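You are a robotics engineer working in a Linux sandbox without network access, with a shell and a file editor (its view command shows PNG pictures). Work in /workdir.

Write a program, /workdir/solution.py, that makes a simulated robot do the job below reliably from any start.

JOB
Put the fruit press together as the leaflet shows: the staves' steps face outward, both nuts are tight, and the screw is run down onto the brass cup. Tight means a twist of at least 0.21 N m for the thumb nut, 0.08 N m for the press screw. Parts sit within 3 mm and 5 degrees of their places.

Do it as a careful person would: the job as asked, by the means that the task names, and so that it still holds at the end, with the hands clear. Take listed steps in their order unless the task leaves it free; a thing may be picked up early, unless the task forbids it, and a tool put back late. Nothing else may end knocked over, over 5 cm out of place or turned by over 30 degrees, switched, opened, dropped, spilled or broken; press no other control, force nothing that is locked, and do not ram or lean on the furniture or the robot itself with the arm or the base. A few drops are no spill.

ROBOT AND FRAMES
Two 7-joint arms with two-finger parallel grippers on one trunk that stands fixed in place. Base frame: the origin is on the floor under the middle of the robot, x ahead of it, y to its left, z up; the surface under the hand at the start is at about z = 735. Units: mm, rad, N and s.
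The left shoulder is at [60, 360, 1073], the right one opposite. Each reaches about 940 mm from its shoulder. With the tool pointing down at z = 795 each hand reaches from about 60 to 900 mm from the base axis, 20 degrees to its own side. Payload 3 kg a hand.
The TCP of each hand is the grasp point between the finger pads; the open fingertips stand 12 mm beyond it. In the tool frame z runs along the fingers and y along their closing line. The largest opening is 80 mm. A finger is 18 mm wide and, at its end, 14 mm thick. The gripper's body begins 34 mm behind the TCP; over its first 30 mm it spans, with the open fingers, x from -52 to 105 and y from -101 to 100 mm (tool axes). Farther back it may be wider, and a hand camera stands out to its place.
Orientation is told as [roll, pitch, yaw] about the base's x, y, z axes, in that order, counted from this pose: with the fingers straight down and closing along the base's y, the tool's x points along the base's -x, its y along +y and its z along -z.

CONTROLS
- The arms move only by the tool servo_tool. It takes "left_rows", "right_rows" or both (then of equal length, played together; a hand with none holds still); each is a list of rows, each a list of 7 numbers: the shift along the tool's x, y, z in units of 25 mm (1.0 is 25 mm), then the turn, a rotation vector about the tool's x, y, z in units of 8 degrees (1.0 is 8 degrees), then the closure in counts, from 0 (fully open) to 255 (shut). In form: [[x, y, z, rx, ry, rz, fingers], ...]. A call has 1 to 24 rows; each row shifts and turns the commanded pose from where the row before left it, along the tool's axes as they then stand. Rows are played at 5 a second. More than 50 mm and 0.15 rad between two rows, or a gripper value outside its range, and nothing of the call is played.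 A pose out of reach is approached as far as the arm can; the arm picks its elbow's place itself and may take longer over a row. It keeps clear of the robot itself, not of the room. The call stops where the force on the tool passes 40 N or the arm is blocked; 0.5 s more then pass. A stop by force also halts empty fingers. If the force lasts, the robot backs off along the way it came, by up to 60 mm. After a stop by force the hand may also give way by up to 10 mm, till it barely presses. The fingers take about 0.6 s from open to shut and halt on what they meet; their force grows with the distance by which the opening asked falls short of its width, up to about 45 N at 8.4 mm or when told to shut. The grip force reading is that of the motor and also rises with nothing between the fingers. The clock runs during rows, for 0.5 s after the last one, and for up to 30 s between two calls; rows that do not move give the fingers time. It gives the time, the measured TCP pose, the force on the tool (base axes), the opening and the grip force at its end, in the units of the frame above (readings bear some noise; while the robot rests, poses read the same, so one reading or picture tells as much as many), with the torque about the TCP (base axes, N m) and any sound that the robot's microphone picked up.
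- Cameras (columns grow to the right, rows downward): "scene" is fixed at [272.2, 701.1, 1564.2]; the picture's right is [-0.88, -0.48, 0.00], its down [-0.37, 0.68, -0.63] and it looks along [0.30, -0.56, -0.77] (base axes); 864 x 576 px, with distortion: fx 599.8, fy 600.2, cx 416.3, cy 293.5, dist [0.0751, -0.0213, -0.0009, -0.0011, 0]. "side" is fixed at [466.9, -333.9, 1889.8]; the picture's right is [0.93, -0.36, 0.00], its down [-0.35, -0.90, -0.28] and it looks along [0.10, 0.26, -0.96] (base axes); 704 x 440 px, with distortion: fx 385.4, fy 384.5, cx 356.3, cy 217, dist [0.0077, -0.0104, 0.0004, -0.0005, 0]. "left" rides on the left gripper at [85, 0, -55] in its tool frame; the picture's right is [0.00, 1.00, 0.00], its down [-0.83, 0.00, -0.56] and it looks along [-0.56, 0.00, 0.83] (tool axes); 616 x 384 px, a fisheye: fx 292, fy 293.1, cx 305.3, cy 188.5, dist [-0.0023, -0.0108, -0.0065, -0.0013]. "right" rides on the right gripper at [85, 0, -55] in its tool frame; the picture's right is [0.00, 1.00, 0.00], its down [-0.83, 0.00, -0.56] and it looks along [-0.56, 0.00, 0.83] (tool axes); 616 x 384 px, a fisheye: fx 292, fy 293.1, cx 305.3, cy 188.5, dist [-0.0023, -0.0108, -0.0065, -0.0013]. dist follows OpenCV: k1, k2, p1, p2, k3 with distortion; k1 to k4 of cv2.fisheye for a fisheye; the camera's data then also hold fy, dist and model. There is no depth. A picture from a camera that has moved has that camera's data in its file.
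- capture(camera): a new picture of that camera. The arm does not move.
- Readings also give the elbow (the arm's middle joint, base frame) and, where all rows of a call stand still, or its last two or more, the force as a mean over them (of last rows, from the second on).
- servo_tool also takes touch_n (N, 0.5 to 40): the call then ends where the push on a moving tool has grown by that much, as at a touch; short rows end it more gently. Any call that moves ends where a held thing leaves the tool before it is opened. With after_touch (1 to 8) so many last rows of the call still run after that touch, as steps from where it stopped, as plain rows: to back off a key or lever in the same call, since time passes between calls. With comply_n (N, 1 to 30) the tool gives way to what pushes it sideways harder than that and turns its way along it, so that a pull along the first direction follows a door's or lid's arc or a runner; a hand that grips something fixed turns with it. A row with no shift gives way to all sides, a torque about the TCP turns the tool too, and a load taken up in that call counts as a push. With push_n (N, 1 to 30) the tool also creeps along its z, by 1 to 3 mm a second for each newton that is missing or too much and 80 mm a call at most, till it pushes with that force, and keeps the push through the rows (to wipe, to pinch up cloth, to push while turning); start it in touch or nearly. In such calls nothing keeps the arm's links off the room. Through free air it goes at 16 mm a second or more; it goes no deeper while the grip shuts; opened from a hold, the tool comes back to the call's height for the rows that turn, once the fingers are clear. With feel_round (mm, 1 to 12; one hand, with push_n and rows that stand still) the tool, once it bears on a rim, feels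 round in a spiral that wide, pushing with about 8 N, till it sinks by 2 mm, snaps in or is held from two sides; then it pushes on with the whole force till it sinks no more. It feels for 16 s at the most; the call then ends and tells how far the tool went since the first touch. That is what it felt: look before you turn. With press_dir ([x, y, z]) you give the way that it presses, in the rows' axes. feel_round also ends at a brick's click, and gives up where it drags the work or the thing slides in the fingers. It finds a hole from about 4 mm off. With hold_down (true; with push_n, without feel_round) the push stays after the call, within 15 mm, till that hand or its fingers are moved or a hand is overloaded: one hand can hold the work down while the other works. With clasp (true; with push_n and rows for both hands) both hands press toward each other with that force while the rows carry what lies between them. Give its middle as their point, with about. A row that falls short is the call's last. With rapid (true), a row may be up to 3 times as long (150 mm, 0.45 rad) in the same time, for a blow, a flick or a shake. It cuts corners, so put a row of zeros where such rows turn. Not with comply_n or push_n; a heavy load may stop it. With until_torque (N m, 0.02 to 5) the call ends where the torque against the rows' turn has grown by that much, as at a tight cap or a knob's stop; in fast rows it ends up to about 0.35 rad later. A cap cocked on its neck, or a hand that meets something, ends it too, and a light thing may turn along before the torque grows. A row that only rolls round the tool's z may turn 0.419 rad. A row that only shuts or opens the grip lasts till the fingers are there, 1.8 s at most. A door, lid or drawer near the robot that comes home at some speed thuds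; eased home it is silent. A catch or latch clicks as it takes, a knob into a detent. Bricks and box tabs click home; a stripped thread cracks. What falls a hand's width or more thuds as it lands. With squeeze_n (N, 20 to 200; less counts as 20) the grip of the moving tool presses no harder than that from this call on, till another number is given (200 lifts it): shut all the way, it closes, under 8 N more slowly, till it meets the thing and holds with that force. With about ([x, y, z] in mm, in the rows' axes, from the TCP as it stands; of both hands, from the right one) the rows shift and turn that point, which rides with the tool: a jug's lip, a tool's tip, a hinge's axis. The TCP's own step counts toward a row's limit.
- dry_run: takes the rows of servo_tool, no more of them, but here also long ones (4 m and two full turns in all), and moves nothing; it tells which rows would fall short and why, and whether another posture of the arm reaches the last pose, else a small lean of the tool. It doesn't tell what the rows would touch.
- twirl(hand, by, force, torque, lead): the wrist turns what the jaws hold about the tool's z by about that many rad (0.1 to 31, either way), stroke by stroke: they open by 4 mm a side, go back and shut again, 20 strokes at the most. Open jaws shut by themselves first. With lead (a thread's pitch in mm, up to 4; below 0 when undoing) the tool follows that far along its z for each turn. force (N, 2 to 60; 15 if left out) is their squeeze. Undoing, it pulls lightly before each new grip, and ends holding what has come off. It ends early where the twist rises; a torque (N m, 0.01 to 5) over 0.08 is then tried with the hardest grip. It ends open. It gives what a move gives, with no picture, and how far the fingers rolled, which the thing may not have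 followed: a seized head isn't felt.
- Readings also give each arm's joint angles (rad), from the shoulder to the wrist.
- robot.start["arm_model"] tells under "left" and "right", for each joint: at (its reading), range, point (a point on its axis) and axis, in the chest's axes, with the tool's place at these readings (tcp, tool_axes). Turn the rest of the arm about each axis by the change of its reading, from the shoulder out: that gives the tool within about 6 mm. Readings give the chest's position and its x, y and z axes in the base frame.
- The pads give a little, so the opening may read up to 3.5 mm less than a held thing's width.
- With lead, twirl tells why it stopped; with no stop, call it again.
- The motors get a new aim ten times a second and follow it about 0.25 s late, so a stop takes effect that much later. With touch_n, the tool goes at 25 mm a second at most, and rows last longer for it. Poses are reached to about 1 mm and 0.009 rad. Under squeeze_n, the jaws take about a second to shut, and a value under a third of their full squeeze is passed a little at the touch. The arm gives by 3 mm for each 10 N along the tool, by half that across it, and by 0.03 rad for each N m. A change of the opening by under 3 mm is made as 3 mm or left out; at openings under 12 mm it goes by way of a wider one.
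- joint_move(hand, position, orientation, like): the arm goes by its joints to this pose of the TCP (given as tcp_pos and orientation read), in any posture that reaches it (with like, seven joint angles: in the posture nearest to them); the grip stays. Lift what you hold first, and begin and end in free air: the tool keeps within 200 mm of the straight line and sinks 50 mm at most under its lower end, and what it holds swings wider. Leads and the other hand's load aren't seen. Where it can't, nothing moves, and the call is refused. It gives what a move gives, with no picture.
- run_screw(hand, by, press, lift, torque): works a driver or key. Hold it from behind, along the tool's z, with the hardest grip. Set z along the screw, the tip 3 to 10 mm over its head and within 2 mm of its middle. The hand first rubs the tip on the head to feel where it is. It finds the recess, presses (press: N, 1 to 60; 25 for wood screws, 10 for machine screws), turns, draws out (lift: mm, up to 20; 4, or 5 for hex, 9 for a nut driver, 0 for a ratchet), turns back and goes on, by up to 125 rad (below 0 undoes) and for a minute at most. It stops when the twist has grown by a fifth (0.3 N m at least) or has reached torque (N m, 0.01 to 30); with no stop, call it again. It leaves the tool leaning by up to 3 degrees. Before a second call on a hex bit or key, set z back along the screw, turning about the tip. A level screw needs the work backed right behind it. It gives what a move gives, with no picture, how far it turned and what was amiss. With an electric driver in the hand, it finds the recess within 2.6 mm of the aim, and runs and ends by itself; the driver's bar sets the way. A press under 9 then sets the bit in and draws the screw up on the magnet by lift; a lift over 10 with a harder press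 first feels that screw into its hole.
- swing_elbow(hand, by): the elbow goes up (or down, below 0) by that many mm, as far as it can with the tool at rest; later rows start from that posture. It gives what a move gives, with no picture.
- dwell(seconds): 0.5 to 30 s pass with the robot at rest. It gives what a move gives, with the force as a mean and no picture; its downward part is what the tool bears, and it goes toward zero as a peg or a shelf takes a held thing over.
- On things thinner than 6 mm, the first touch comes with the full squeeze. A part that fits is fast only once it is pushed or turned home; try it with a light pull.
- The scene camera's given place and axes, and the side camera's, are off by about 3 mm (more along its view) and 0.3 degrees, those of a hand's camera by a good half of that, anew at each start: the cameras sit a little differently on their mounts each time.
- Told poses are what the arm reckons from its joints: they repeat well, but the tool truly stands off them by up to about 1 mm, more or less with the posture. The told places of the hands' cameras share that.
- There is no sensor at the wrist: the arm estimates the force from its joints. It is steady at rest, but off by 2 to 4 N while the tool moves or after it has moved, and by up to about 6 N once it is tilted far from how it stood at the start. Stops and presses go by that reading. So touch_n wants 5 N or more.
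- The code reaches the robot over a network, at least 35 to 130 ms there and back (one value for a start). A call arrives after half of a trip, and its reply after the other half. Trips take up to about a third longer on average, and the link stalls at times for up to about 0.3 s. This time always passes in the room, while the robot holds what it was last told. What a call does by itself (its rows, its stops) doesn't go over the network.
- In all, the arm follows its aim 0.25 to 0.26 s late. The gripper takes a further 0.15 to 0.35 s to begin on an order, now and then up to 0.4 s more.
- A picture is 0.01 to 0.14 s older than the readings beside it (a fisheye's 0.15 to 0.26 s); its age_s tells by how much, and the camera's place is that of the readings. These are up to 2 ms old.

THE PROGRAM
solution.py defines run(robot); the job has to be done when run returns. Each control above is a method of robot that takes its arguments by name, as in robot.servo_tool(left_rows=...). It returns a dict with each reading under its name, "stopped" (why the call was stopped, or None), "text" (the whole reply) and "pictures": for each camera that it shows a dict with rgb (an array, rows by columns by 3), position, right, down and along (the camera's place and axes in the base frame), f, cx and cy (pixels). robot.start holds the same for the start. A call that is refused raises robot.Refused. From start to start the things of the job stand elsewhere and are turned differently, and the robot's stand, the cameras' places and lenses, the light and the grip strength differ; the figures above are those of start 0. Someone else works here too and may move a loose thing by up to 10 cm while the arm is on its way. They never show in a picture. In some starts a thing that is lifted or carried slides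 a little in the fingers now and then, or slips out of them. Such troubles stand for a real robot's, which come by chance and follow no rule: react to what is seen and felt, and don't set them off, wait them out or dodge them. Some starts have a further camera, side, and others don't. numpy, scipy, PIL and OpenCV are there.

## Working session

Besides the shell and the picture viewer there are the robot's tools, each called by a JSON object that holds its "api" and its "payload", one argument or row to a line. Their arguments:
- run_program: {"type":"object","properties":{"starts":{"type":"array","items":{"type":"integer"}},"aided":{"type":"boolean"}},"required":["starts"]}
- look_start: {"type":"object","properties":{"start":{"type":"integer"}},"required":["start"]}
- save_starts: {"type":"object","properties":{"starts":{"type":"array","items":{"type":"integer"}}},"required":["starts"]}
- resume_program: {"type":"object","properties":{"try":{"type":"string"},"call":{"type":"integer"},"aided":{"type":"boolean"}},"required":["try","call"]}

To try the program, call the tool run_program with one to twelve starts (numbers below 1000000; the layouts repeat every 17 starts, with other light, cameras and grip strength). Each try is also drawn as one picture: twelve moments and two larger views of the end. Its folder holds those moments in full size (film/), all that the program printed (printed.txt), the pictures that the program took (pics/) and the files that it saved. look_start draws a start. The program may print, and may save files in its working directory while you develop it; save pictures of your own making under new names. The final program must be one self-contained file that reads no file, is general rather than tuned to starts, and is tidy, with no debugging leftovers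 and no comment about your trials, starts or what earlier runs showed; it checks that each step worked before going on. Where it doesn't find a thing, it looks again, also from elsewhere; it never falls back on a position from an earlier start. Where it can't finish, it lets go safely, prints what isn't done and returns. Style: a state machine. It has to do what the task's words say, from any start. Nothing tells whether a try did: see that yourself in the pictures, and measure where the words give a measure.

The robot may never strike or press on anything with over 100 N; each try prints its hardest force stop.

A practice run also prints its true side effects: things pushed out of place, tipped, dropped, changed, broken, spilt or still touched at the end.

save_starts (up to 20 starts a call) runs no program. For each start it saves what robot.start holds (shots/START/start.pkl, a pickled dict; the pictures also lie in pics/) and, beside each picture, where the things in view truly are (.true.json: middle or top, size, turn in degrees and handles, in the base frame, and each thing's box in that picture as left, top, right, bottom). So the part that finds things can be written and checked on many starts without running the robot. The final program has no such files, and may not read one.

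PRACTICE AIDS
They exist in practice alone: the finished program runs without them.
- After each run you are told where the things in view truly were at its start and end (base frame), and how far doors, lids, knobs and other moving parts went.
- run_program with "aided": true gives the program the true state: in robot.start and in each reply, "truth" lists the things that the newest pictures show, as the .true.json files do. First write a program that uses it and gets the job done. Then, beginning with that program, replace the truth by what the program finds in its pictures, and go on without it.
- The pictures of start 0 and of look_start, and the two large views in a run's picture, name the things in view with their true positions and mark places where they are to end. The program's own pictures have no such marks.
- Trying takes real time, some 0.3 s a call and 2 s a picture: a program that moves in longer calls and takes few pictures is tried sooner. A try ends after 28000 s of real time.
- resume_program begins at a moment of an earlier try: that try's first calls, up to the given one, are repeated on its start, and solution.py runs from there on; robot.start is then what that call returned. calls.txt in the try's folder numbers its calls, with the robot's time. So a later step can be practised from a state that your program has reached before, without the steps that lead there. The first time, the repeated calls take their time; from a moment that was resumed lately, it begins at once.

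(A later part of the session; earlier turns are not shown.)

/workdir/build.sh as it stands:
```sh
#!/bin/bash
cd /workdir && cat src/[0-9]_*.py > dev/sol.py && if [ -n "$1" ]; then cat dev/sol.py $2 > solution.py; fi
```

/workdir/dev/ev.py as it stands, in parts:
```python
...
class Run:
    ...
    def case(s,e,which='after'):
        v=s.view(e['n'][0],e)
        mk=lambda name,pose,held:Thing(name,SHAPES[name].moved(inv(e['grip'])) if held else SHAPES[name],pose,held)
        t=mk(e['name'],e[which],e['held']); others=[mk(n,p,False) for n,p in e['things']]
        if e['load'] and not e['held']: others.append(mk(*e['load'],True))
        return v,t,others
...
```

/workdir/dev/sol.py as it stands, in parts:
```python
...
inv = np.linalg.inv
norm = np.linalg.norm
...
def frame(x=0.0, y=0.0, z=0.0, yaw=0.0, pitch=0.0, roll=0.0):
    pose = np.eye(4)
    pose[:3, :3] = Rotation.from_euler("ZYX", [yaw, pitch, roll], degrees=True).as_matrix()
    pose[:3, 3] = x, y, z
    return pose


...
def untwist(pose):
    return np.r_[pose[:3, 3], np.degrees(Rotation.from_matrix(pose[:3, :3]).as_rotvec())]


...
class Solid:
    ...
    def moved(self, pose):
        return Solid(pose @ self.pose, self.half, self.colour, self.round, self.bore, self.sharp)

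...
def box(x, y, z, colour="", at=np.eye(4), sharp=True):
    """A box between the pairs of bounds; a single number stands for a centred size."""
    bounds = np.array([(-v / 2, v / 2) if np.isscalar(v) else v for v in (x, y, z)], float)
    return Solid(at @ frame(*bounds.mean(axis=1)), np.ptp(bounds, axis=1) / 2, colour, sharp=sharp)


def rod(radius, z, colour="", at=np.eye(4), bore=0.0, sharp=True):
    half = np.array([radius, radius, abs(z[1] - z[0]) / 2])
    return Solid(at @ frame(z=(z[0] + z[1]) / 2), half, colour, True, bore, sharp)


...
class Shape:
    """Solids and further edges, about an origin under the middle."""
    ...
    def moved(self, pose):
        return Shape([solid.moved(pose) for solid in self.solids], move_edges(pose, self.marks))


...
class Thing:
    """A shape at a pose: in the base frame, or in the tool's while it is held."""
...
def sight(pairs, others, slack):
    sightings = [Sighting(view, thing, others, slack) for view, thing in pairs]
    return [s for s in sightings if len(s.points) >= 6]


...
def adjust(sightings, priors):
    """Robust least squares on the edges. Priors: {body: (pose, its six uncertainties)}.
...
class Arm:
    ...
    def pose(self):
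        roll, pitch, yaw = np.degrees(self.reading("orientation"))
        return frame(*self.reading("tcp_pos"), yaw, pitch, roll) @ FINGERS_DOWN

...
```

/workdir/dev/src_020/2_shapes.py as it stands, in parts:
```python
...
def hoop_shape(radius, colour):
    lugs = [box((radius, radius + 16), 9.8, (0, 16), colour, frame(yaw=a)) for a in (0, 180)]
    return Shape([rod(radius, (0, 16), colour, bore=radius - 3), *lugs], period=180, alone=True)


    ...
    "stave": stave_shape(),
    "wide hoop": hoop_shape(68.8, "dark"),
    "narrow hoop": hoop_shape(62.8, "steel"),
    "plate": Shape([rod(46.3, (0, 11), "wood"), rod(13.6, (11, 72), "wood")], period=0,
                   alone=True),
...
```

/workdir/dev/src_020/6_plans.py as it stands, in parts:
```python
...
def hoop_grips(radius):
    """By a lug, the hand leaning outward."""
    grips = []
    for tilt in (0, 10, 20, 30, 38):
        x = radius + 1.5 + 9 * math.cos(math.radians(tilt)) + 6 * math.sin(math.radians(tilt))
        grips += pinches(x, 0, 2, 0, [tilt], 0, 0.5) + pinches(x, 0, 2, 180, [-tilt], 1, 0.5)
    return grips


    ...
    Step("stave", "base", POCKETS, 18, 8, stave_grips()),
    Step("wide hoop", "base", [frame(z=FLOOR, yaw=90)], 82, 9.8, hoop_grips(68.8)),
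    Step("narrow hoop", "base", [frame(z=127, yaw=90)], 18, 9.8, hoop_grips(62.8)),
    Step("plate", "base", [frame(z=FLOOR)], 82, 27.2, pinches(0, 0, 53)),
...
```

```bash
cd /workdir; grep -n -B12 -A3 '!!!' runs/021_start42/log.txt | cut -c1-200| grep -v "CARRY\|RECOVER\|ALIGN\|GRASP\|REACH"; sed -n '/===== plate/,/===== beam/p' runs/021_start42/log.txt | cut -c1-200 | grep -v "^CARRY\|^RECOVER\|^ALIGN\|^GRASP\|^REACH"
```

```text
231-  #148 t305 r 4  [589.8 24.3 864.7 89.0 -0.2 20.2] F[-1.2 -2.4 1.1] Tz 0.1 w 7.2  
232-  #149 t310 r 24  [657.5 -92.0 1048.3 -25.7 -0.1 20.2] F[-0.5 1.0 1.6] Tz 0.05 w 7.2  
233-  #150 t312 r 7  [674.1 -122.1 996.4 -54.5 -0.0 20.0] F[-0.4 2.5 1.3] Tz 0.0 w 7.2  
235-    @151 stave(held) m0.55 [-0.1 0.0 1.0 0.5 -1.8 0.3] -> [-0.1 0.0 1.0 0.5 -1.8 0.3]
236-    @151 base m0.78 [0.1 0.2 -0.3 0.0 0.0 -0.2] -> [629.1 -150.7 734.4 -90.9]
237-INSERT after #151 cpu 76
238-  #152 t317 r 22 touch_n=10 [674.2 -120.7 899.4 -54.8 0.7 21.8] F[-0.1 1.8 2.8] Tz 0.02 w 7.2  
239-  #153 t319 r 11 touch_n=6 [674.0 -121.8 895.5 -54.8 0.7 21.8] F[-1.5 1.6 2.5] Tz 0.06 w 7.2  stopped in row 6 (right hand): TOUCH
240-  #154 t320 r 10 touch_n=6 [674.3 -122.7 895.4 -54.4 0.5 22.2] F[-0.8 1.8 2.1] Tz -0.02 w 7.2  stopped in row 4 (right hand): TOUCH
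241-  #155 t338 r 2 push_n=8 feel_round=3 [675.2 -124.8 892.6 -53.6 0.6 22.6] F[-2.0 2.2 8.0] Tz -0.15 w 7.4  the right tool went since the first touch: [1.3, -2.0, -2.5]
242:  !!! the stave did not go in
245-  #156 t339 r 4  [674.1 -124.5 912.4 -53.6 0.3 22.0] F[-2.9 1.9 1.9] Tz -0.17 w 7.4  
246-  #157 t342 r 10  [674.4 -122.9 997.9 -54.7 0.5 21.7] F[-0.9 1.3 2.0] Tz -0.08 w 7.4  
248-    @158 stave(held) m0.49 [-0.3 -0.1 -1.5 -0.5 2.6 0.2] -> [-0.3 -0.0 -0.5 -0.1 0.8 0.4]
249-    @158 base m0.81 [-0.0 -0.1 -0.0 0.0 0.0 -0.0] -> [628.9 -150.7 734.4 -90.9]
250-INSERT after #158 cpu 76
251-  #159 t347 r 22 touch_n=10 [672.5 -120.2 898.3 -54.8 0.4 19.5] F[-1.0 1.6 2.0] Tz -0.18 w 7.4  
252-  #160 t348 r 11 touch_n=6 [673.9 -120.9 893.7 -54.3 -0.0 19.2] F[-0.6 1.5 2.1] Tz 0.0 w 7.4  stopped in row 6 (right hand): TOUCH
253-  #161 t350 r 9 touch_n=6 [673.9 -121.9 893.7 -54.3 -0.0 19.3] F[0.1 0.6 1.6] Tz -0.09 w 7.4  stopped in row 4 (right hand): TOUCH
254-  #162 t367 r 2 push_n=8 feel_round=3 [672.7 -124.3 892.7 -55.1 0.8 19.0] F[4.1 1.8 6.3] Tz 0.03 w 7.4  the right tool went since the first touch: [-1.1, -2.3, -0.9]
255:  !!! the stave did not go in
258-  #163 t368 r 4  [670.7 -125.3 912.0 -54.7 0.1 19.2] F[-0.7 2.2 -1.2] Tz 0.0 w 7.4  
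259-  #164 t370 r 10  [674.2 -120.3 996.5 -54.2 0.1 19.2] F[-1.2 0.6 1.6] Tz -0.09 w 7.4  
261-    @165 stave(held) m0.58 [0.1 -0.0 -0.8 0.3 5.1 0.4] -> [-0.2 -0.1 -1.4 0.2 5.9 0.8]
262-    @165 base m0.77 [-0.3 0.1 -0.0 0.0 0.0 -0.1] -> [629.1 -150.3 734.4 -91.0]
263:  !!! the stave has slid in the fingers
266-  #166 t372 r 4  [673.7 -120.4 1020.5 -54.2 0.1 19.2] F[-1.5 -0.3 -0.3] Tz -0.01 w 7.4  
===== plate right grip [0.0 0.0 65.0 0.0 0.0 0.0] 0 seat [0 0 63 -0 -0 -140]
  #224 t487 l 19  [400.7 559.1 1129.7 -0.1 -0.2 -0.0] F[-0.2 0.7 0.6] Tz 0.01 w 25.9  
  #225 t490 r 11  [541.4 -355.5 844.1 69.9 0.2 -0.0] F[-2.0 -2.0 2.8] Tz 0.05 w 42.7  
    @226 plate m0.50 [0.8 0.8 0.0 0.0 0.0 0.0] -> [541.4 -354.2 735.0 70.0]
  #228 t493 r 11 touch_n=8 [541.6 -354.4 800.7 69.9 -0.4 0.1] F[0.5 -0.9 2.1] Tz 0.02 w 42.7  
    @229 plate m0.47 [-0.3 -0.2 0.0 0.0 0.0 0.0] -> [541.5 -354.5 735.0 70.0]
  #230 t494 r 1  [541.5 -354.4 800.6 69.9 -0.4 0.1] F[0.4 -0.9 2.2] Tz 0.02 w 27.4  
  #231 t496 r 4  [542.1 -354.5 824.6 69.9 -0.3 0.1] F[-0.4 0.0 -1.5] Tz 0.11 w 27.4  
  #232 t501 r 23  [628.7 -152.0 969.8 129.4 0.0 -0.3] F[-0.5 1.0 0.0] Tz 0.08 w 27.4  
    @233 plate(held) m0.59 [-0.0 0.2 0.0 -0.2 0.3 0.0] -> [-0.0 0.2 0.0 -0.2 0.3 0.0]
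    @233 base m0.81 [0.0 0.2 -0.5 0.0 0.0 0.3] -> [629.5 -151.1 734.8 -90.6]
INSERT after #233 cpu 81
  #234 t503 r 7 touch_n=10 [629.1 -149.9 949.2 129.4 0.0 -0.2] F[-0.1 0.6 1.8] Tz 0.01 w 27.4  
  #235 t508 r 24 touch_n=6 [629.8 -150.9 882.3 129.4 -0.0 -0.2] F[-0.2 -0.6 0.8] Tz 0.01 w 27.4  
  #236 t510 r 9 touch_n=6 [630.4 -150.6 863.9 129.4 -0.2 -0.1] F[-2.0 0.8 0.5] Tz -0.16 w 27.4  stopped in row 9 (right hand): TOUCH
RELEASE after #236 cpu 81
  #237 t512 r 1  [630.4 -150.6 863.8 129.4 -0.2 -0.1] F[-2.1 0.9 0.6] Tz -0.17 w 43.2  
  #238 t513 r 5  [630.3 -150.8 909.3 129.4 -0.2 -0.1] F[-0.4 1.1 -0.9] Tz -0.02 w 43.2  
    @239 plate m0.43 [0.4 -0.0 -0.8 -0.0 -1.4 -0.0] -> [630.2 -150.4 798.1 129.4]
CHOOSE after #239 cpu 81
===== cup right grip [-1.0 0.0 15.4 0.0 0.0 -10.0] 0 seat [0 0 60 0 0 180]
  #240 t522 r 24  [499.1 -499.1 795.2 30.3 -0.1 -10.0] F[-1.1 -0.9 1.8] Tz 0.05 w 51.4  
  #241 t523 r 1  [499.3 -498.9 794.8 30.3 -0.0 -10.0] F[-1.2 -1.5 1.7] Tz 0.1 w 51.4  
    @242 cup m0.69 [-0.6 0.1 0.0 0.0 0.0 0.0] -> [500.0 -498.4 735.0 30.0]
  #244 t526 r 11 touch_n=8 [499.1 -498.6 750.1 29.8 -0.0 -10.0] F[-0.4 1.2 1.8] Tz 0.02 w 51.4  
    @245 cup m0.65 [-0.0 -0.3 0.0 0.0 0.0 0.0] -> [500.1 -498.6 735.0 30.0]
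  #246 t527 r 1  [499.1 -498.6 750.0 29.8 -0.0 -10.0] F[-0.4 1.1 1.8] Tz 0.02 w 36.0  
  #247 t529 r 4  [498.9 -498.8 774.2 29.8 0.0 -10.0] F[-0.2 -0.6 -2.5] Tz 0.16 w 36.0  
  #248 t534 r 24  [631.1 -150.9 902.8 -50.5 0.2 -8.7] F[-2.8 -0.6 -1.2] Tz 0.14 w 36.0  
    @249 cup(held) m0.81 [-0.1 -0.1 0.0 -0.2 0.0 0.0] -> [-0.1 -0.1 0.0 -0.2 0.0 0.0]
    @249 plate m0.47 [-0.0 -0.0 0.9 0.0 0.0 -0.0] -> [630.3 -150.5 799.0 129.4]
INSERT after #249 cpu 84
  #250 t536 r 5 touch_n=10 [630.9 -151.2 890.7 -50.9 -0.3 -8.8] F[-0.8 -0.2 0.0] Tz 0.07 w 36.0  
  #251 t538 r 9 touch_n=6 [630.6 -151.0 873.3 -50.6 0.0 -8.7] F[0.1 -0.1 1.4] Tz 0.18 w 36.0  stopped in row 9 (right hand): TOUCH
RELEASE after #251 cpu 84
  #252 t539 r 1  [630.6 -151.0 873.2 -50.6 0.0 -8.7] F[0.0 -0.4 1.4] Tz 0.19 w 50.9  
  #253 t540 r 5  [630.4 -150.7 918.4 -50.6 0.0 -8.7] F[-0.9 -0.6 0.7] Tz -0.05 w 50.9  
    @254 cup m0.74 [-0.5 0.2 0.1 0.1 -0.9 0.0] -> [631.0 -151.2 858.0 -50.6]
CHOOSE after #254 cpu 85
===== beam right grip [26.0 0.0 18.4 0.0 0.0 10.0] 0 seat [0 0 172 0 0 180]
```

```bash
cd /workdir/dev; python3 ev.py 021_start43 196:raw 196:0 196:1 249:raw 249:0 220:0; grep -n -B3 -A12 'slipped' ../runs/021_start{37,40}/log.txt | cut -d/ -f3- | cut -c1-210 | grep -v "CARRY\|RECOVER\|ALIGN\|GRASP\|REACH"; grep -n -B3 -A12 'beam has slipped' ../runs/021_start43/log.txt | cut -c1-200
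```

```text
021_start37/log.txt-69-  #43 t109 l 1  [674.6 194.6 839.4 -90.8 0.0 0.0] F[-3.4 -0.1 0.2] Tz 0.01 w 7.3  
021_start37/log.txt-71-  #44 t110 l 4  [674.8 195.0 862.8 -90.8 0.0 0.0] F[-1.2 -0.5 -1.6] Tz -0.06 w 0.0  stopped in row 4 (left hand): the held thing left the tool
021_start37/log.txt:72:  !!! the stave has slipped out of the fingers
021_start37/log.txt-74-  #45 t111 l 1  [674.8 195.1 862.8 -90.8 0.0 0.0] F[-1.5 -0.5 -1.6] Tz -0.06 w 23.9  
021_start37/log.txt-75-  #46 t113 l 5  [674.8 195.1 908.4 -90.8 0.0 0.0] F[-1.9 0.8 1.4] Tz -0.01 w 23.9  
021_start37/log.txt-76-SEARCH after #46 cpu 67
021_start37/log.txt-77-  #47 t116 l 12  [574.9 221.2 1014.9 -15.2 0.3 10.0] F[-3.2 0.0 -0.6] Tz -0.05 w 79.8  
021_start37/log.txt-78-  #49 t119 l 10  [585.9 182.5 1015.0 45.0 0.0 10.2] F[-1.2 -0.8 1.3] Tz -0.05 w 79.8  
021_start37/log.txt-79-  #51 t123 l 18  [603.4 249.0 1014.7 -75.2 -0.1 9.9] F[0.3 -1.8 -1.2] Tz -0.02 w 79.8  
021_start37/log.txt-80-    @52 rack m0.71 [-0.2 -0.6 0.0 0.0 0.0 -0.1] -> [630.5 221.5 735.0 178.4]
021_start37/log.txt-81-    @52 stave m0.60 [-0.0 0.6 -24.3 0.0 0.0 1.2] -> [671.8 194.5 743.0 -179.6]
021_start37/log.txt-82-CHOOSE after #52 cpu 68
021_start37/log.txt-83-===== stave left grip [-3.0 -1.0 96.9 90.0 0.0 -10.0] 0 seat [33 -45 45 0 0 -54]
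--
021_start37/log.txt-535-  #365 t1022 r 1  [556.6 -323.7 846.6 95.9 0.3 -0.1] F[0.0 -0.7 0.1] Tz 0.07 w 23.3  
021_start37/log.txt-537-  #366 t1023 r 4  [556.5 -323.9 870.4 95.9 0.3 -0.0] F[0.6 0.0 -1.5] Tz 0.08 w 0.0  stopped in row 4 (right hand): the held thing left the tool
021_start37/log.txt:538:  !!! the screw has slipped out of the fingers
021_start37/log.txt-540-  #367 t1025 r 1  [556.5 -323.9 870.5 95.9 0.3 -0.0] F[0.5 0.0 -1.6] Tz 0.08 w 39.9  
021_start37/log.txt-541-  #368 t1026 r 5  [556.4 -323.9 915.7 95.8 0.3 -0.0] F[-0.6 -0.7 -1.5] Tz 0.04 w 39.9  
021_start37/log.txt-542-SEARCH after #368 cpu 92
021_start37/log.txt-543-  #369 t1030 r 14  [456.8 -330.8 1014.7 4.2 -0.0 10.0] F[1.6 -2.5 -1.3] Tz 0.01 w 80.0  
021_start37/log.txt-544-  #371 t1032 r 10  [478.5 -364.7 1014.8 64.1 0.0 9.7] F[-0.9 2.2 -1.2] Tz 0.05 w 80.0  
021_start37/log.txt-545-  #373 t1036 r 17  [473.5 -295.7 1015.0 -55.9 -0.2 10.0] F[-0.5 -1.5 -1.1] Tz 0.04 w 80.0  
021_start37/log.txt-546-    @374 block m0.74 [0.0 0.3 0.0 0.0 0.0 -0.1] -> [556.8 -323.1 735.0 95.7]
021_start37/log.txt-547-    @374 screw m0.67 [0.8 -0.4 -23.4 -0.3 -0.0 -0.2] -> [556.1 -323.1 735.0 95.7]
021_start37/log.txt-548-CHOOSE after #374 cpu 94
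021_start37/log.txt-549-===== screw right grip [0.0 0.0 112.0 0.0 0.0 0.0] 0 seat [0 0 -32 0 0 0]
--
021_start40/log.txt-208-  #134 t296 r 1  [591.9 171.3 840.9 84.0 -0.1 -10.1] F[1.8 -1.3 2.4] Tz 0.31 w 7.2  
021_start40/log.txt-210-  #135 t298 r 4  [591.8 171.3 864.6 84.0 -0.1 -10.1] F[-1.4 -0.8 -0.7] Tz -0.08 w 0.0  stopped in row 4 (right hand): the held thing left the tool
021_start40/log.txt:211:  !!! the stave has slipped out of the fingers
021_start40/log.txt-213-  #136 t299 r 1  [591.8 171.3 864.5 84.0 -0.1 -10.1] F[-1.4 -0.9 -0.7] Tz -0.06 w 24.0  
021_start40/log.txt-214-  #137 t300 r 5  [592.0 170.9 909.5 84.0 -0.1 -10.1] F[1.0 -0.2 -0.6] Tz 0.07 w 24.0  
021_start40/log.txt-215-SEARCH after #137 cpu 74
021_start40/log.txt-216-  #138 t303 r 8  [518.9 105.1 1015.3 45.5 0.0 10.1] F[-0.8 0.0 -2.2] Tz 0.05 w 79.8  
021_start40/log.txt-217-  #140 t305 r 10  [558.0 95.5 1014.5 105.0 -0.2 10.0] F[-0.7 -0.6 -0.5] Tz 0.19 w 79.8  
021_start40/log.txt-218-  #142 t309 r 17  [509.3 143.0 1015.9 -14.6 0.1 9.9] F[0.6 -1.0 -0.1] Tz 0.03 w 79.8  
021_start40/log.txt-219-    @143 rack m0.81 [0.1 -2.0 0.0 0.0 0.0 0.3] -> [670.1 141.1 735.0 173.7]
021_start40/log.txt-220-    @143 stave m0.54 [0.3 -0.0 -24.7 0.1 -0.1 -0.8] -> [589.3 176.4 743.0 173.1]
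021_start40/log.txt-221-CHOOSE after #143 cpu 76
021_start40/log.txt-222-===== stave right grip [-3.0 2.1 97.9 -90.0 0.0 -20.0] 0 seat [53 17 45 0 0 18]
487-CARRY after #308 cpu 95
488-  #309 t691 r 4  [786.8 -139.1 781.2 -83.3 8.6 19.8] F[2.6 -0.5 -3.9] Tz 0.02 w 29.8  
489-  #310 t692 r 24  [785.3 -137.9 852.1 -81.8 9.0 19.9] F[2.0 -1.8 -1.2] Tz -0.09 w 0.0  stopped in row 4 (right hand): the held thing left the tool
490:  !!! the beam has slipped out of the fingers
491-RECOVER after #310 cpu 95
492-  #311 t694 r 1  [785.5 -137.9 852.6 -81.8 9.0 19.9] F[2.2 -1.7 -1.7] Tz -0.11 w 45.4  
493-  #312 t696 r 5  [785.6 -138.3 897.3 -81.9 9.0 19.9] F[2.9 -0.3 -2.2] Tz 0.05 w 45.4  
494-SEARCH after #312 cpu 95
495-  #313 t699 r 15  [691.3 -143.0 1014.7 18.9 -0.2 10.1] F[2.5 -0.5 -2.3] Tz 0.12 w 79.4  
496-  #315 t702 r 10  [720.8 -169.2 1015.2 79.2 0.2 10.0] F[1.9 0.8 -3.0] Tz -0.02 w 79.4  
497-  #317 t706 r 18  [698.6 -103.3 1015.1 -41.2 -0.1 9.8] F[1.9 -2.0 -2.6] Tz -0.21 w 79.4  
498-    @318 beam m0.05 [0.0 0.0 0.0 -0.0 0.0 -0.0] -> [785.5 -110.6 830.5 -83.4]
499-CHOOSE after #318 cpu 96
500-===== beam right grip [-51.0 0.0 20.9 0.0 0.0 -10.0] 9 seat [0 0 172 0 0 180]
501-REACH after #318 cpu 97
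502-  #319 t713 r 22  [792.9 -166.7 800.8 93.6 -9.0 -10.5] F[-0.3 -1.4 -2.6] Tz -0.07 w 45.4  
```

View /workdir/out/a.png

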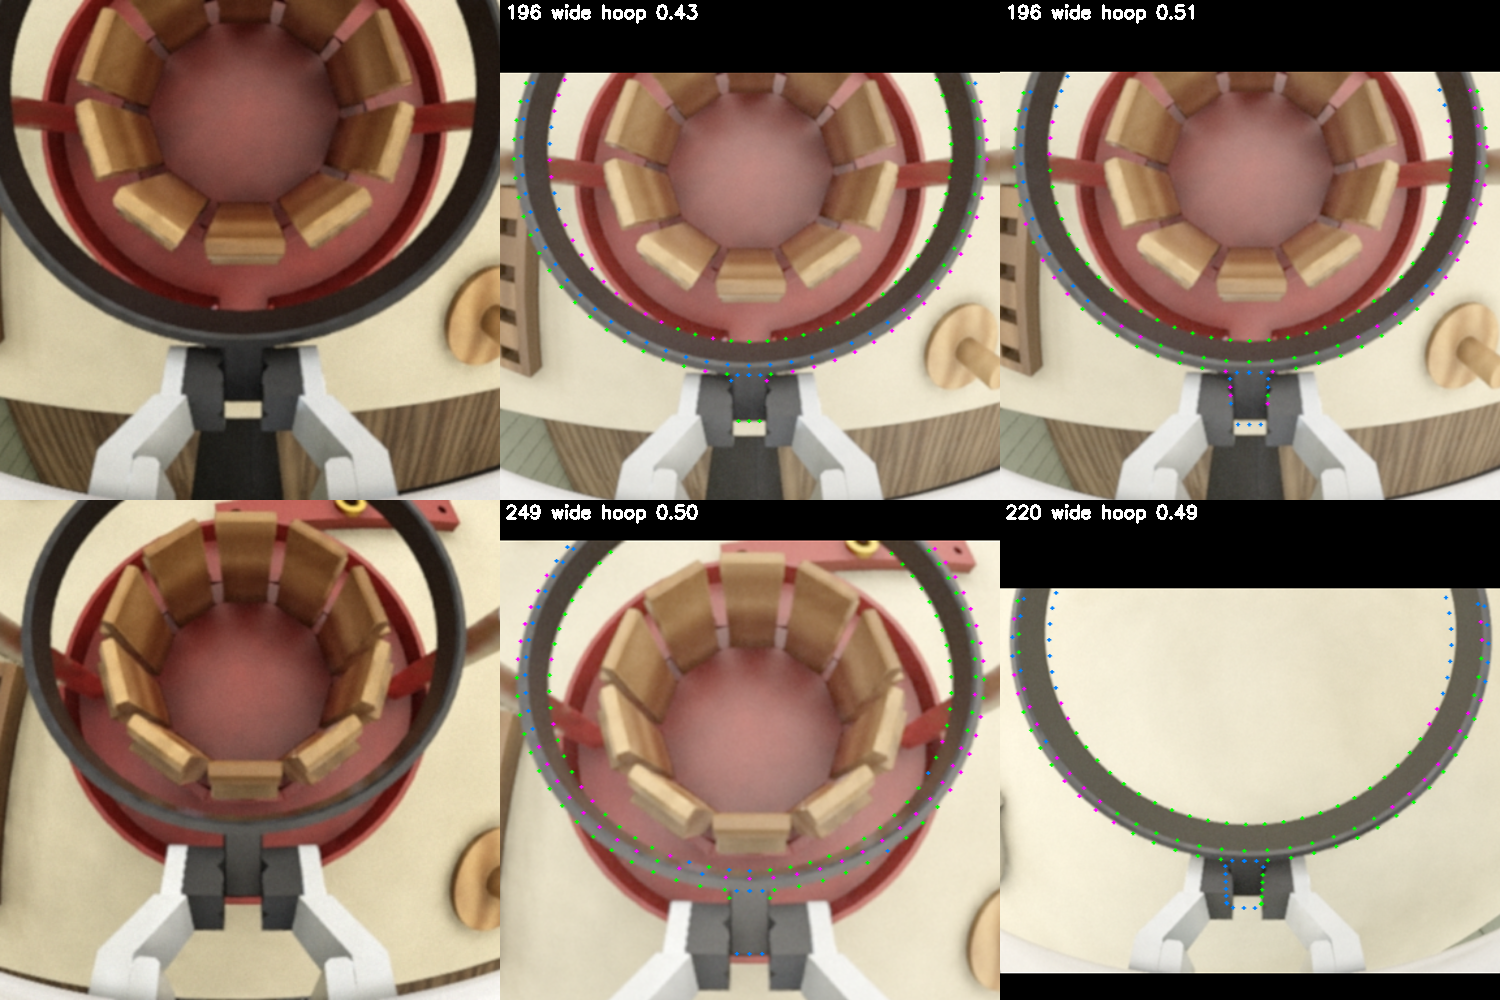

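```bash
cd /workdir/dev; cat > fitdim.py <<'EOF'
from ev import *
from scipy.optimize import minimize
RUNS=[os.path.basename(d) for d in sorted(glob.glob('/workdir/runs/02[0-9]_*'))]
def cases(name,maxn=40,skip=()):
    out=[]
    for r in RUNS:
        R=Run(r); seen=set()
        for e in R.events:
            if e['name']==name and len(e['n'])==1 and e['m']>.35 and e['n'][0] not in seen:
                seen.add(e['n'][0])
                if e['held'] and norm(untwist(e['after']))>3: continue
                v,t,others=R.case(e); out.append((r,e,v,t,others))
    return out[::max(1,len(out)//maxn)]
def score(C,shape,detail=False):
    ms=[]
    for r,e,v,t,others in C:
        th=Thing(t.name,shape.moved(inv(e['grip'])) if t.held else shape,t.pose.copy(),t.held)
        sig=(1.5,.3,1,.6,1.5,.6) if t.held else (2,2,.3,.1,.1,2)
        pr={th:(th.pose,sig)}
        for _ in range(1):
            S=sight([(v,th)],others,2); m=adjust(S,pr) if S else 0
        ms.append(m)
    return ms if detail else np.mean(ms)
def descend(C,make,p,steps):
    p=np.array(p,float); best=score(C,make(*p)); print('start',p,best)
    for scale in (1,.5):
        for rep in range(3):
            imp=False
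            for i in range(len(p)):
                for s in (1,-1):
                    while True:
                        q=p.copy(); q[i]+=s*steps[i]*scale; b=score(C,make(*q))
                        if b>best+1e-3: best,p,imp=b,q,True
                        else: break
            print(p.round(2),round(best,3),flush=True)
            if not imp: break
    return p
if __name__=='__main__':
    def hoop(col):
        def f(ro,ri,h,l,w):
            lugs=[box((ro,l),w,(0,h),col,frame(yaw=a)) for a in (0,180)]
            return Shape([rod(ro,(0,h),col,bore=ri),*lugs],period=180,alone=True)
        return f
    name=sys.argv[1]; C=cases(name,24); print(len(C))
    if name=='wide hoop': descend(C,hoop('dark'),[68.8,65.8,16,84.8,9.8],[.3,.3,.4,.5,.3])
    if name=='narrow hoop': descend(C,hoop('steel'),[62.8,59.8,16,78.8,9.8],[.3,.3,.4,.5,.3])
    if name=='plate': descend(C,lambda r,h,r2,h2:Shape([rod(r,(0,h),'wood'),rod(r2,(h,h2),'wood')]),[46.3,11,13.6,72],[.3,.5,.3,.5])
EOF
(timeout 550 python3 fitdim.py 'wide hoop' > /tmp/a.txt 2>&1 &) ; timeout 280 python3 fitdim.py 'narrow hoop'; timeout 250 python3 fitdim.py plate; cat /tmp/a.txt
```

```text
36
start [62.8 59.8 16.  78.8  9.8] 0.638446072939266
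[62.2 59.8 16.4 78.3  9.5] 0.704
[62.2 59.8 16.4 77.8  9.5] 0.705
[62.2 59.8 16.4 77.8  9.5] 0.705
[62.2 59.8 16.4 77.8  9.5] 0.705
44
start [46.3 11.  13.6 72. ] 0.5725669412279198
[46.  11.  13.9 70. ] 0.61
[46.3 10.5 13.9 70. ] 0.621
[46.3 10.5 13.9 70. ] 0.621
[46.3 10.5 13.9 70. ] 0.621
41
start [68.8 65.8 16.  84.8  9.8] 0.628418494060205
[68.2 65.8 16.4 84.8  9.8] 0.737
[68.2 65.8 16.4 84.8  9.8] 0.737
[68.2  65.95 16.4  84.55  9.8 ] 0.741
[68.35 65.95 16.4  84.8   9.8 ] 0.744
[68.35 65.95 16.4  84.8   9.8 ] 0.744
```

```bash
cd /workdir; sed -i 's/lugs = \[box((radius, radius + 16), 9.8, (0, 16), colour/lugs = [box((radius, radius + 16), 9.8, (0, 16.3), colour/; s/rod(radius, (0, 16), colour, bore=radius - 3)/rod(radius, (0, 16.3), colour, bore=radius - 2.4)/; s/hoop_shape(68.8, "dark")/hoop_shape(68.3, "dark")/; s/hoop_shape(62.8, "steel")/hoop_shape(62.2, "steel")/; s/rod(46.3, (0, 11), "wood"), rod(13.6, (11, 72), "wood")/rod(46.3, (0, 10.5), "wood"), rod(13.9, (10.5, 70), "wood")/' src/2_shapes.py; sed -i 's/hoop_grips(68.8)/hoop_grips(68.3)/; s/hoop_grips(62.8)/hoop_grips(62.2)/; s/x = radius + 1.5 + 9/x = radius + 2 + 9/' src/6_plans.py; ./build.sh; cd dev; sed -n 222,232p ../runs/021_start42/log.txt | cut -c1-160;  sed -n 266,280p ../runs/021_start42/log.txt | cut -c1-160; python3 ev.py 021_start42 151:raw 158:raw 165:raw 151 158 165
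```

```text
REACH after #140 cpu 75
  #141 t297 r 24  [608.1 -9.8 970.2 53.1 0.4 16.2] F[-1.1 0.8 0.0] Tz 0.11 w 24.2  
  #142 t299 r 8  [589.9 24.4 886.5 87.6 0.2 19.9] F[0.8 -1.9 1.6] Tz 0.13 w 24.2  
    @143 stave m0.67 [-0.4 -0.6 0.0 0.0 0.0 1.4] -> [587.1 22.9 743.0 179.0]
GRASP after #144 cpu 76
  #145 t302 r 12 touch_n=8 [589.8 25.2 840.9 89.0 -0.2 20.2] F[-1.8 -2.3 1.3] Tz 0.21 w 24.2  
    @146 stave m0.66 [0.5 0.8 0.0 0.0 0.0 -0.5] -> [586.6 22.0 743.0 178.4]
  #147 t304 r 1  [589.6 25.3 841.0 89.0 -0.2 20.2] F[-2.2 -2.2 1.3] Tz 0.23 w 7.2  
CARRY after #147 cpu 76
  #148 t305 r 4  [589.8 24.3 864.7 89.0 -0.2 20.2] F[-1.2 -2.4 1.1] Tz 0.1 w 7.2  
  #149 t310 r 24  [657.5 -92.0 1048.3 -25.7 -0.1 20.2] F[-0.5 1.0 1.6] Tz 0.05 w 7.2  
  #166 t372 r 4  [673.7 -120.4 1020.5 -54.2 0.1 19.2] F[-1.5 -0.3 -0.3] Tz -0.01 w 7.4  
  #167 t373 r 3  [673.5 -121.9 996.2 -54.3 0.4 14.3] F[-0.3 0.5 -0.7] Tz -0.08 w 7.4  
ALIGN after #167 cpu 76
    @168 stave(held) m0.64 [0.0 -0.0 -0.1 -0.1 0.1 -0.1] -> [-0.2 -0.1 -1.4 0.1 5.9 0.7]
    @168 base m0.79 [-0.0 -0.1 0.3 0.0 0.0 -0.0] -> [629.0 -150.3 734.7 -91.0]
INSERT after #168 cpu 77
  #169 t378 r 22 touch_n=10 [673.5 -120.4 897.0 -54.2 0.1 13.7] F[-1.6 0.7 1.1] Tz -0.13 w 7.4  
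  #170 t381 r 11 touch_n=6 [673.7 -121.2 876.0 -54.7 0.6 13.9] F[-1.4 1.9 0.5] Tz -0.06 w 7.4  stopped in row 11 (right hand): TOUCH
RELEASE after #170 cpu 77
  #171 t382 r 1  [673.6 -121.2 875.9 -54.7 0.6 13.9] F[-1.5 2.4 0.4] Tz -0.06 w 24.5  
  #172 t384 r 5  [673.9 -121.1 921.0 -54.7 0.6 13.9] F[-1.1 0.6 1.8] Tz -0.02 w 24.5  
    @173 stave m0.62 [-0.5 0.2 -0.2 -0.2 0.2 2.2] -> [675.3 -118.4 779.3 36.9]
CHOOSE after #173 cpu 77
===== stave right grip [-3.0 0.0 95.5 -90.0 0.0 0.0] 0 seat [33 45 45 0 0 54]
REACH after #173 cpu 77
```

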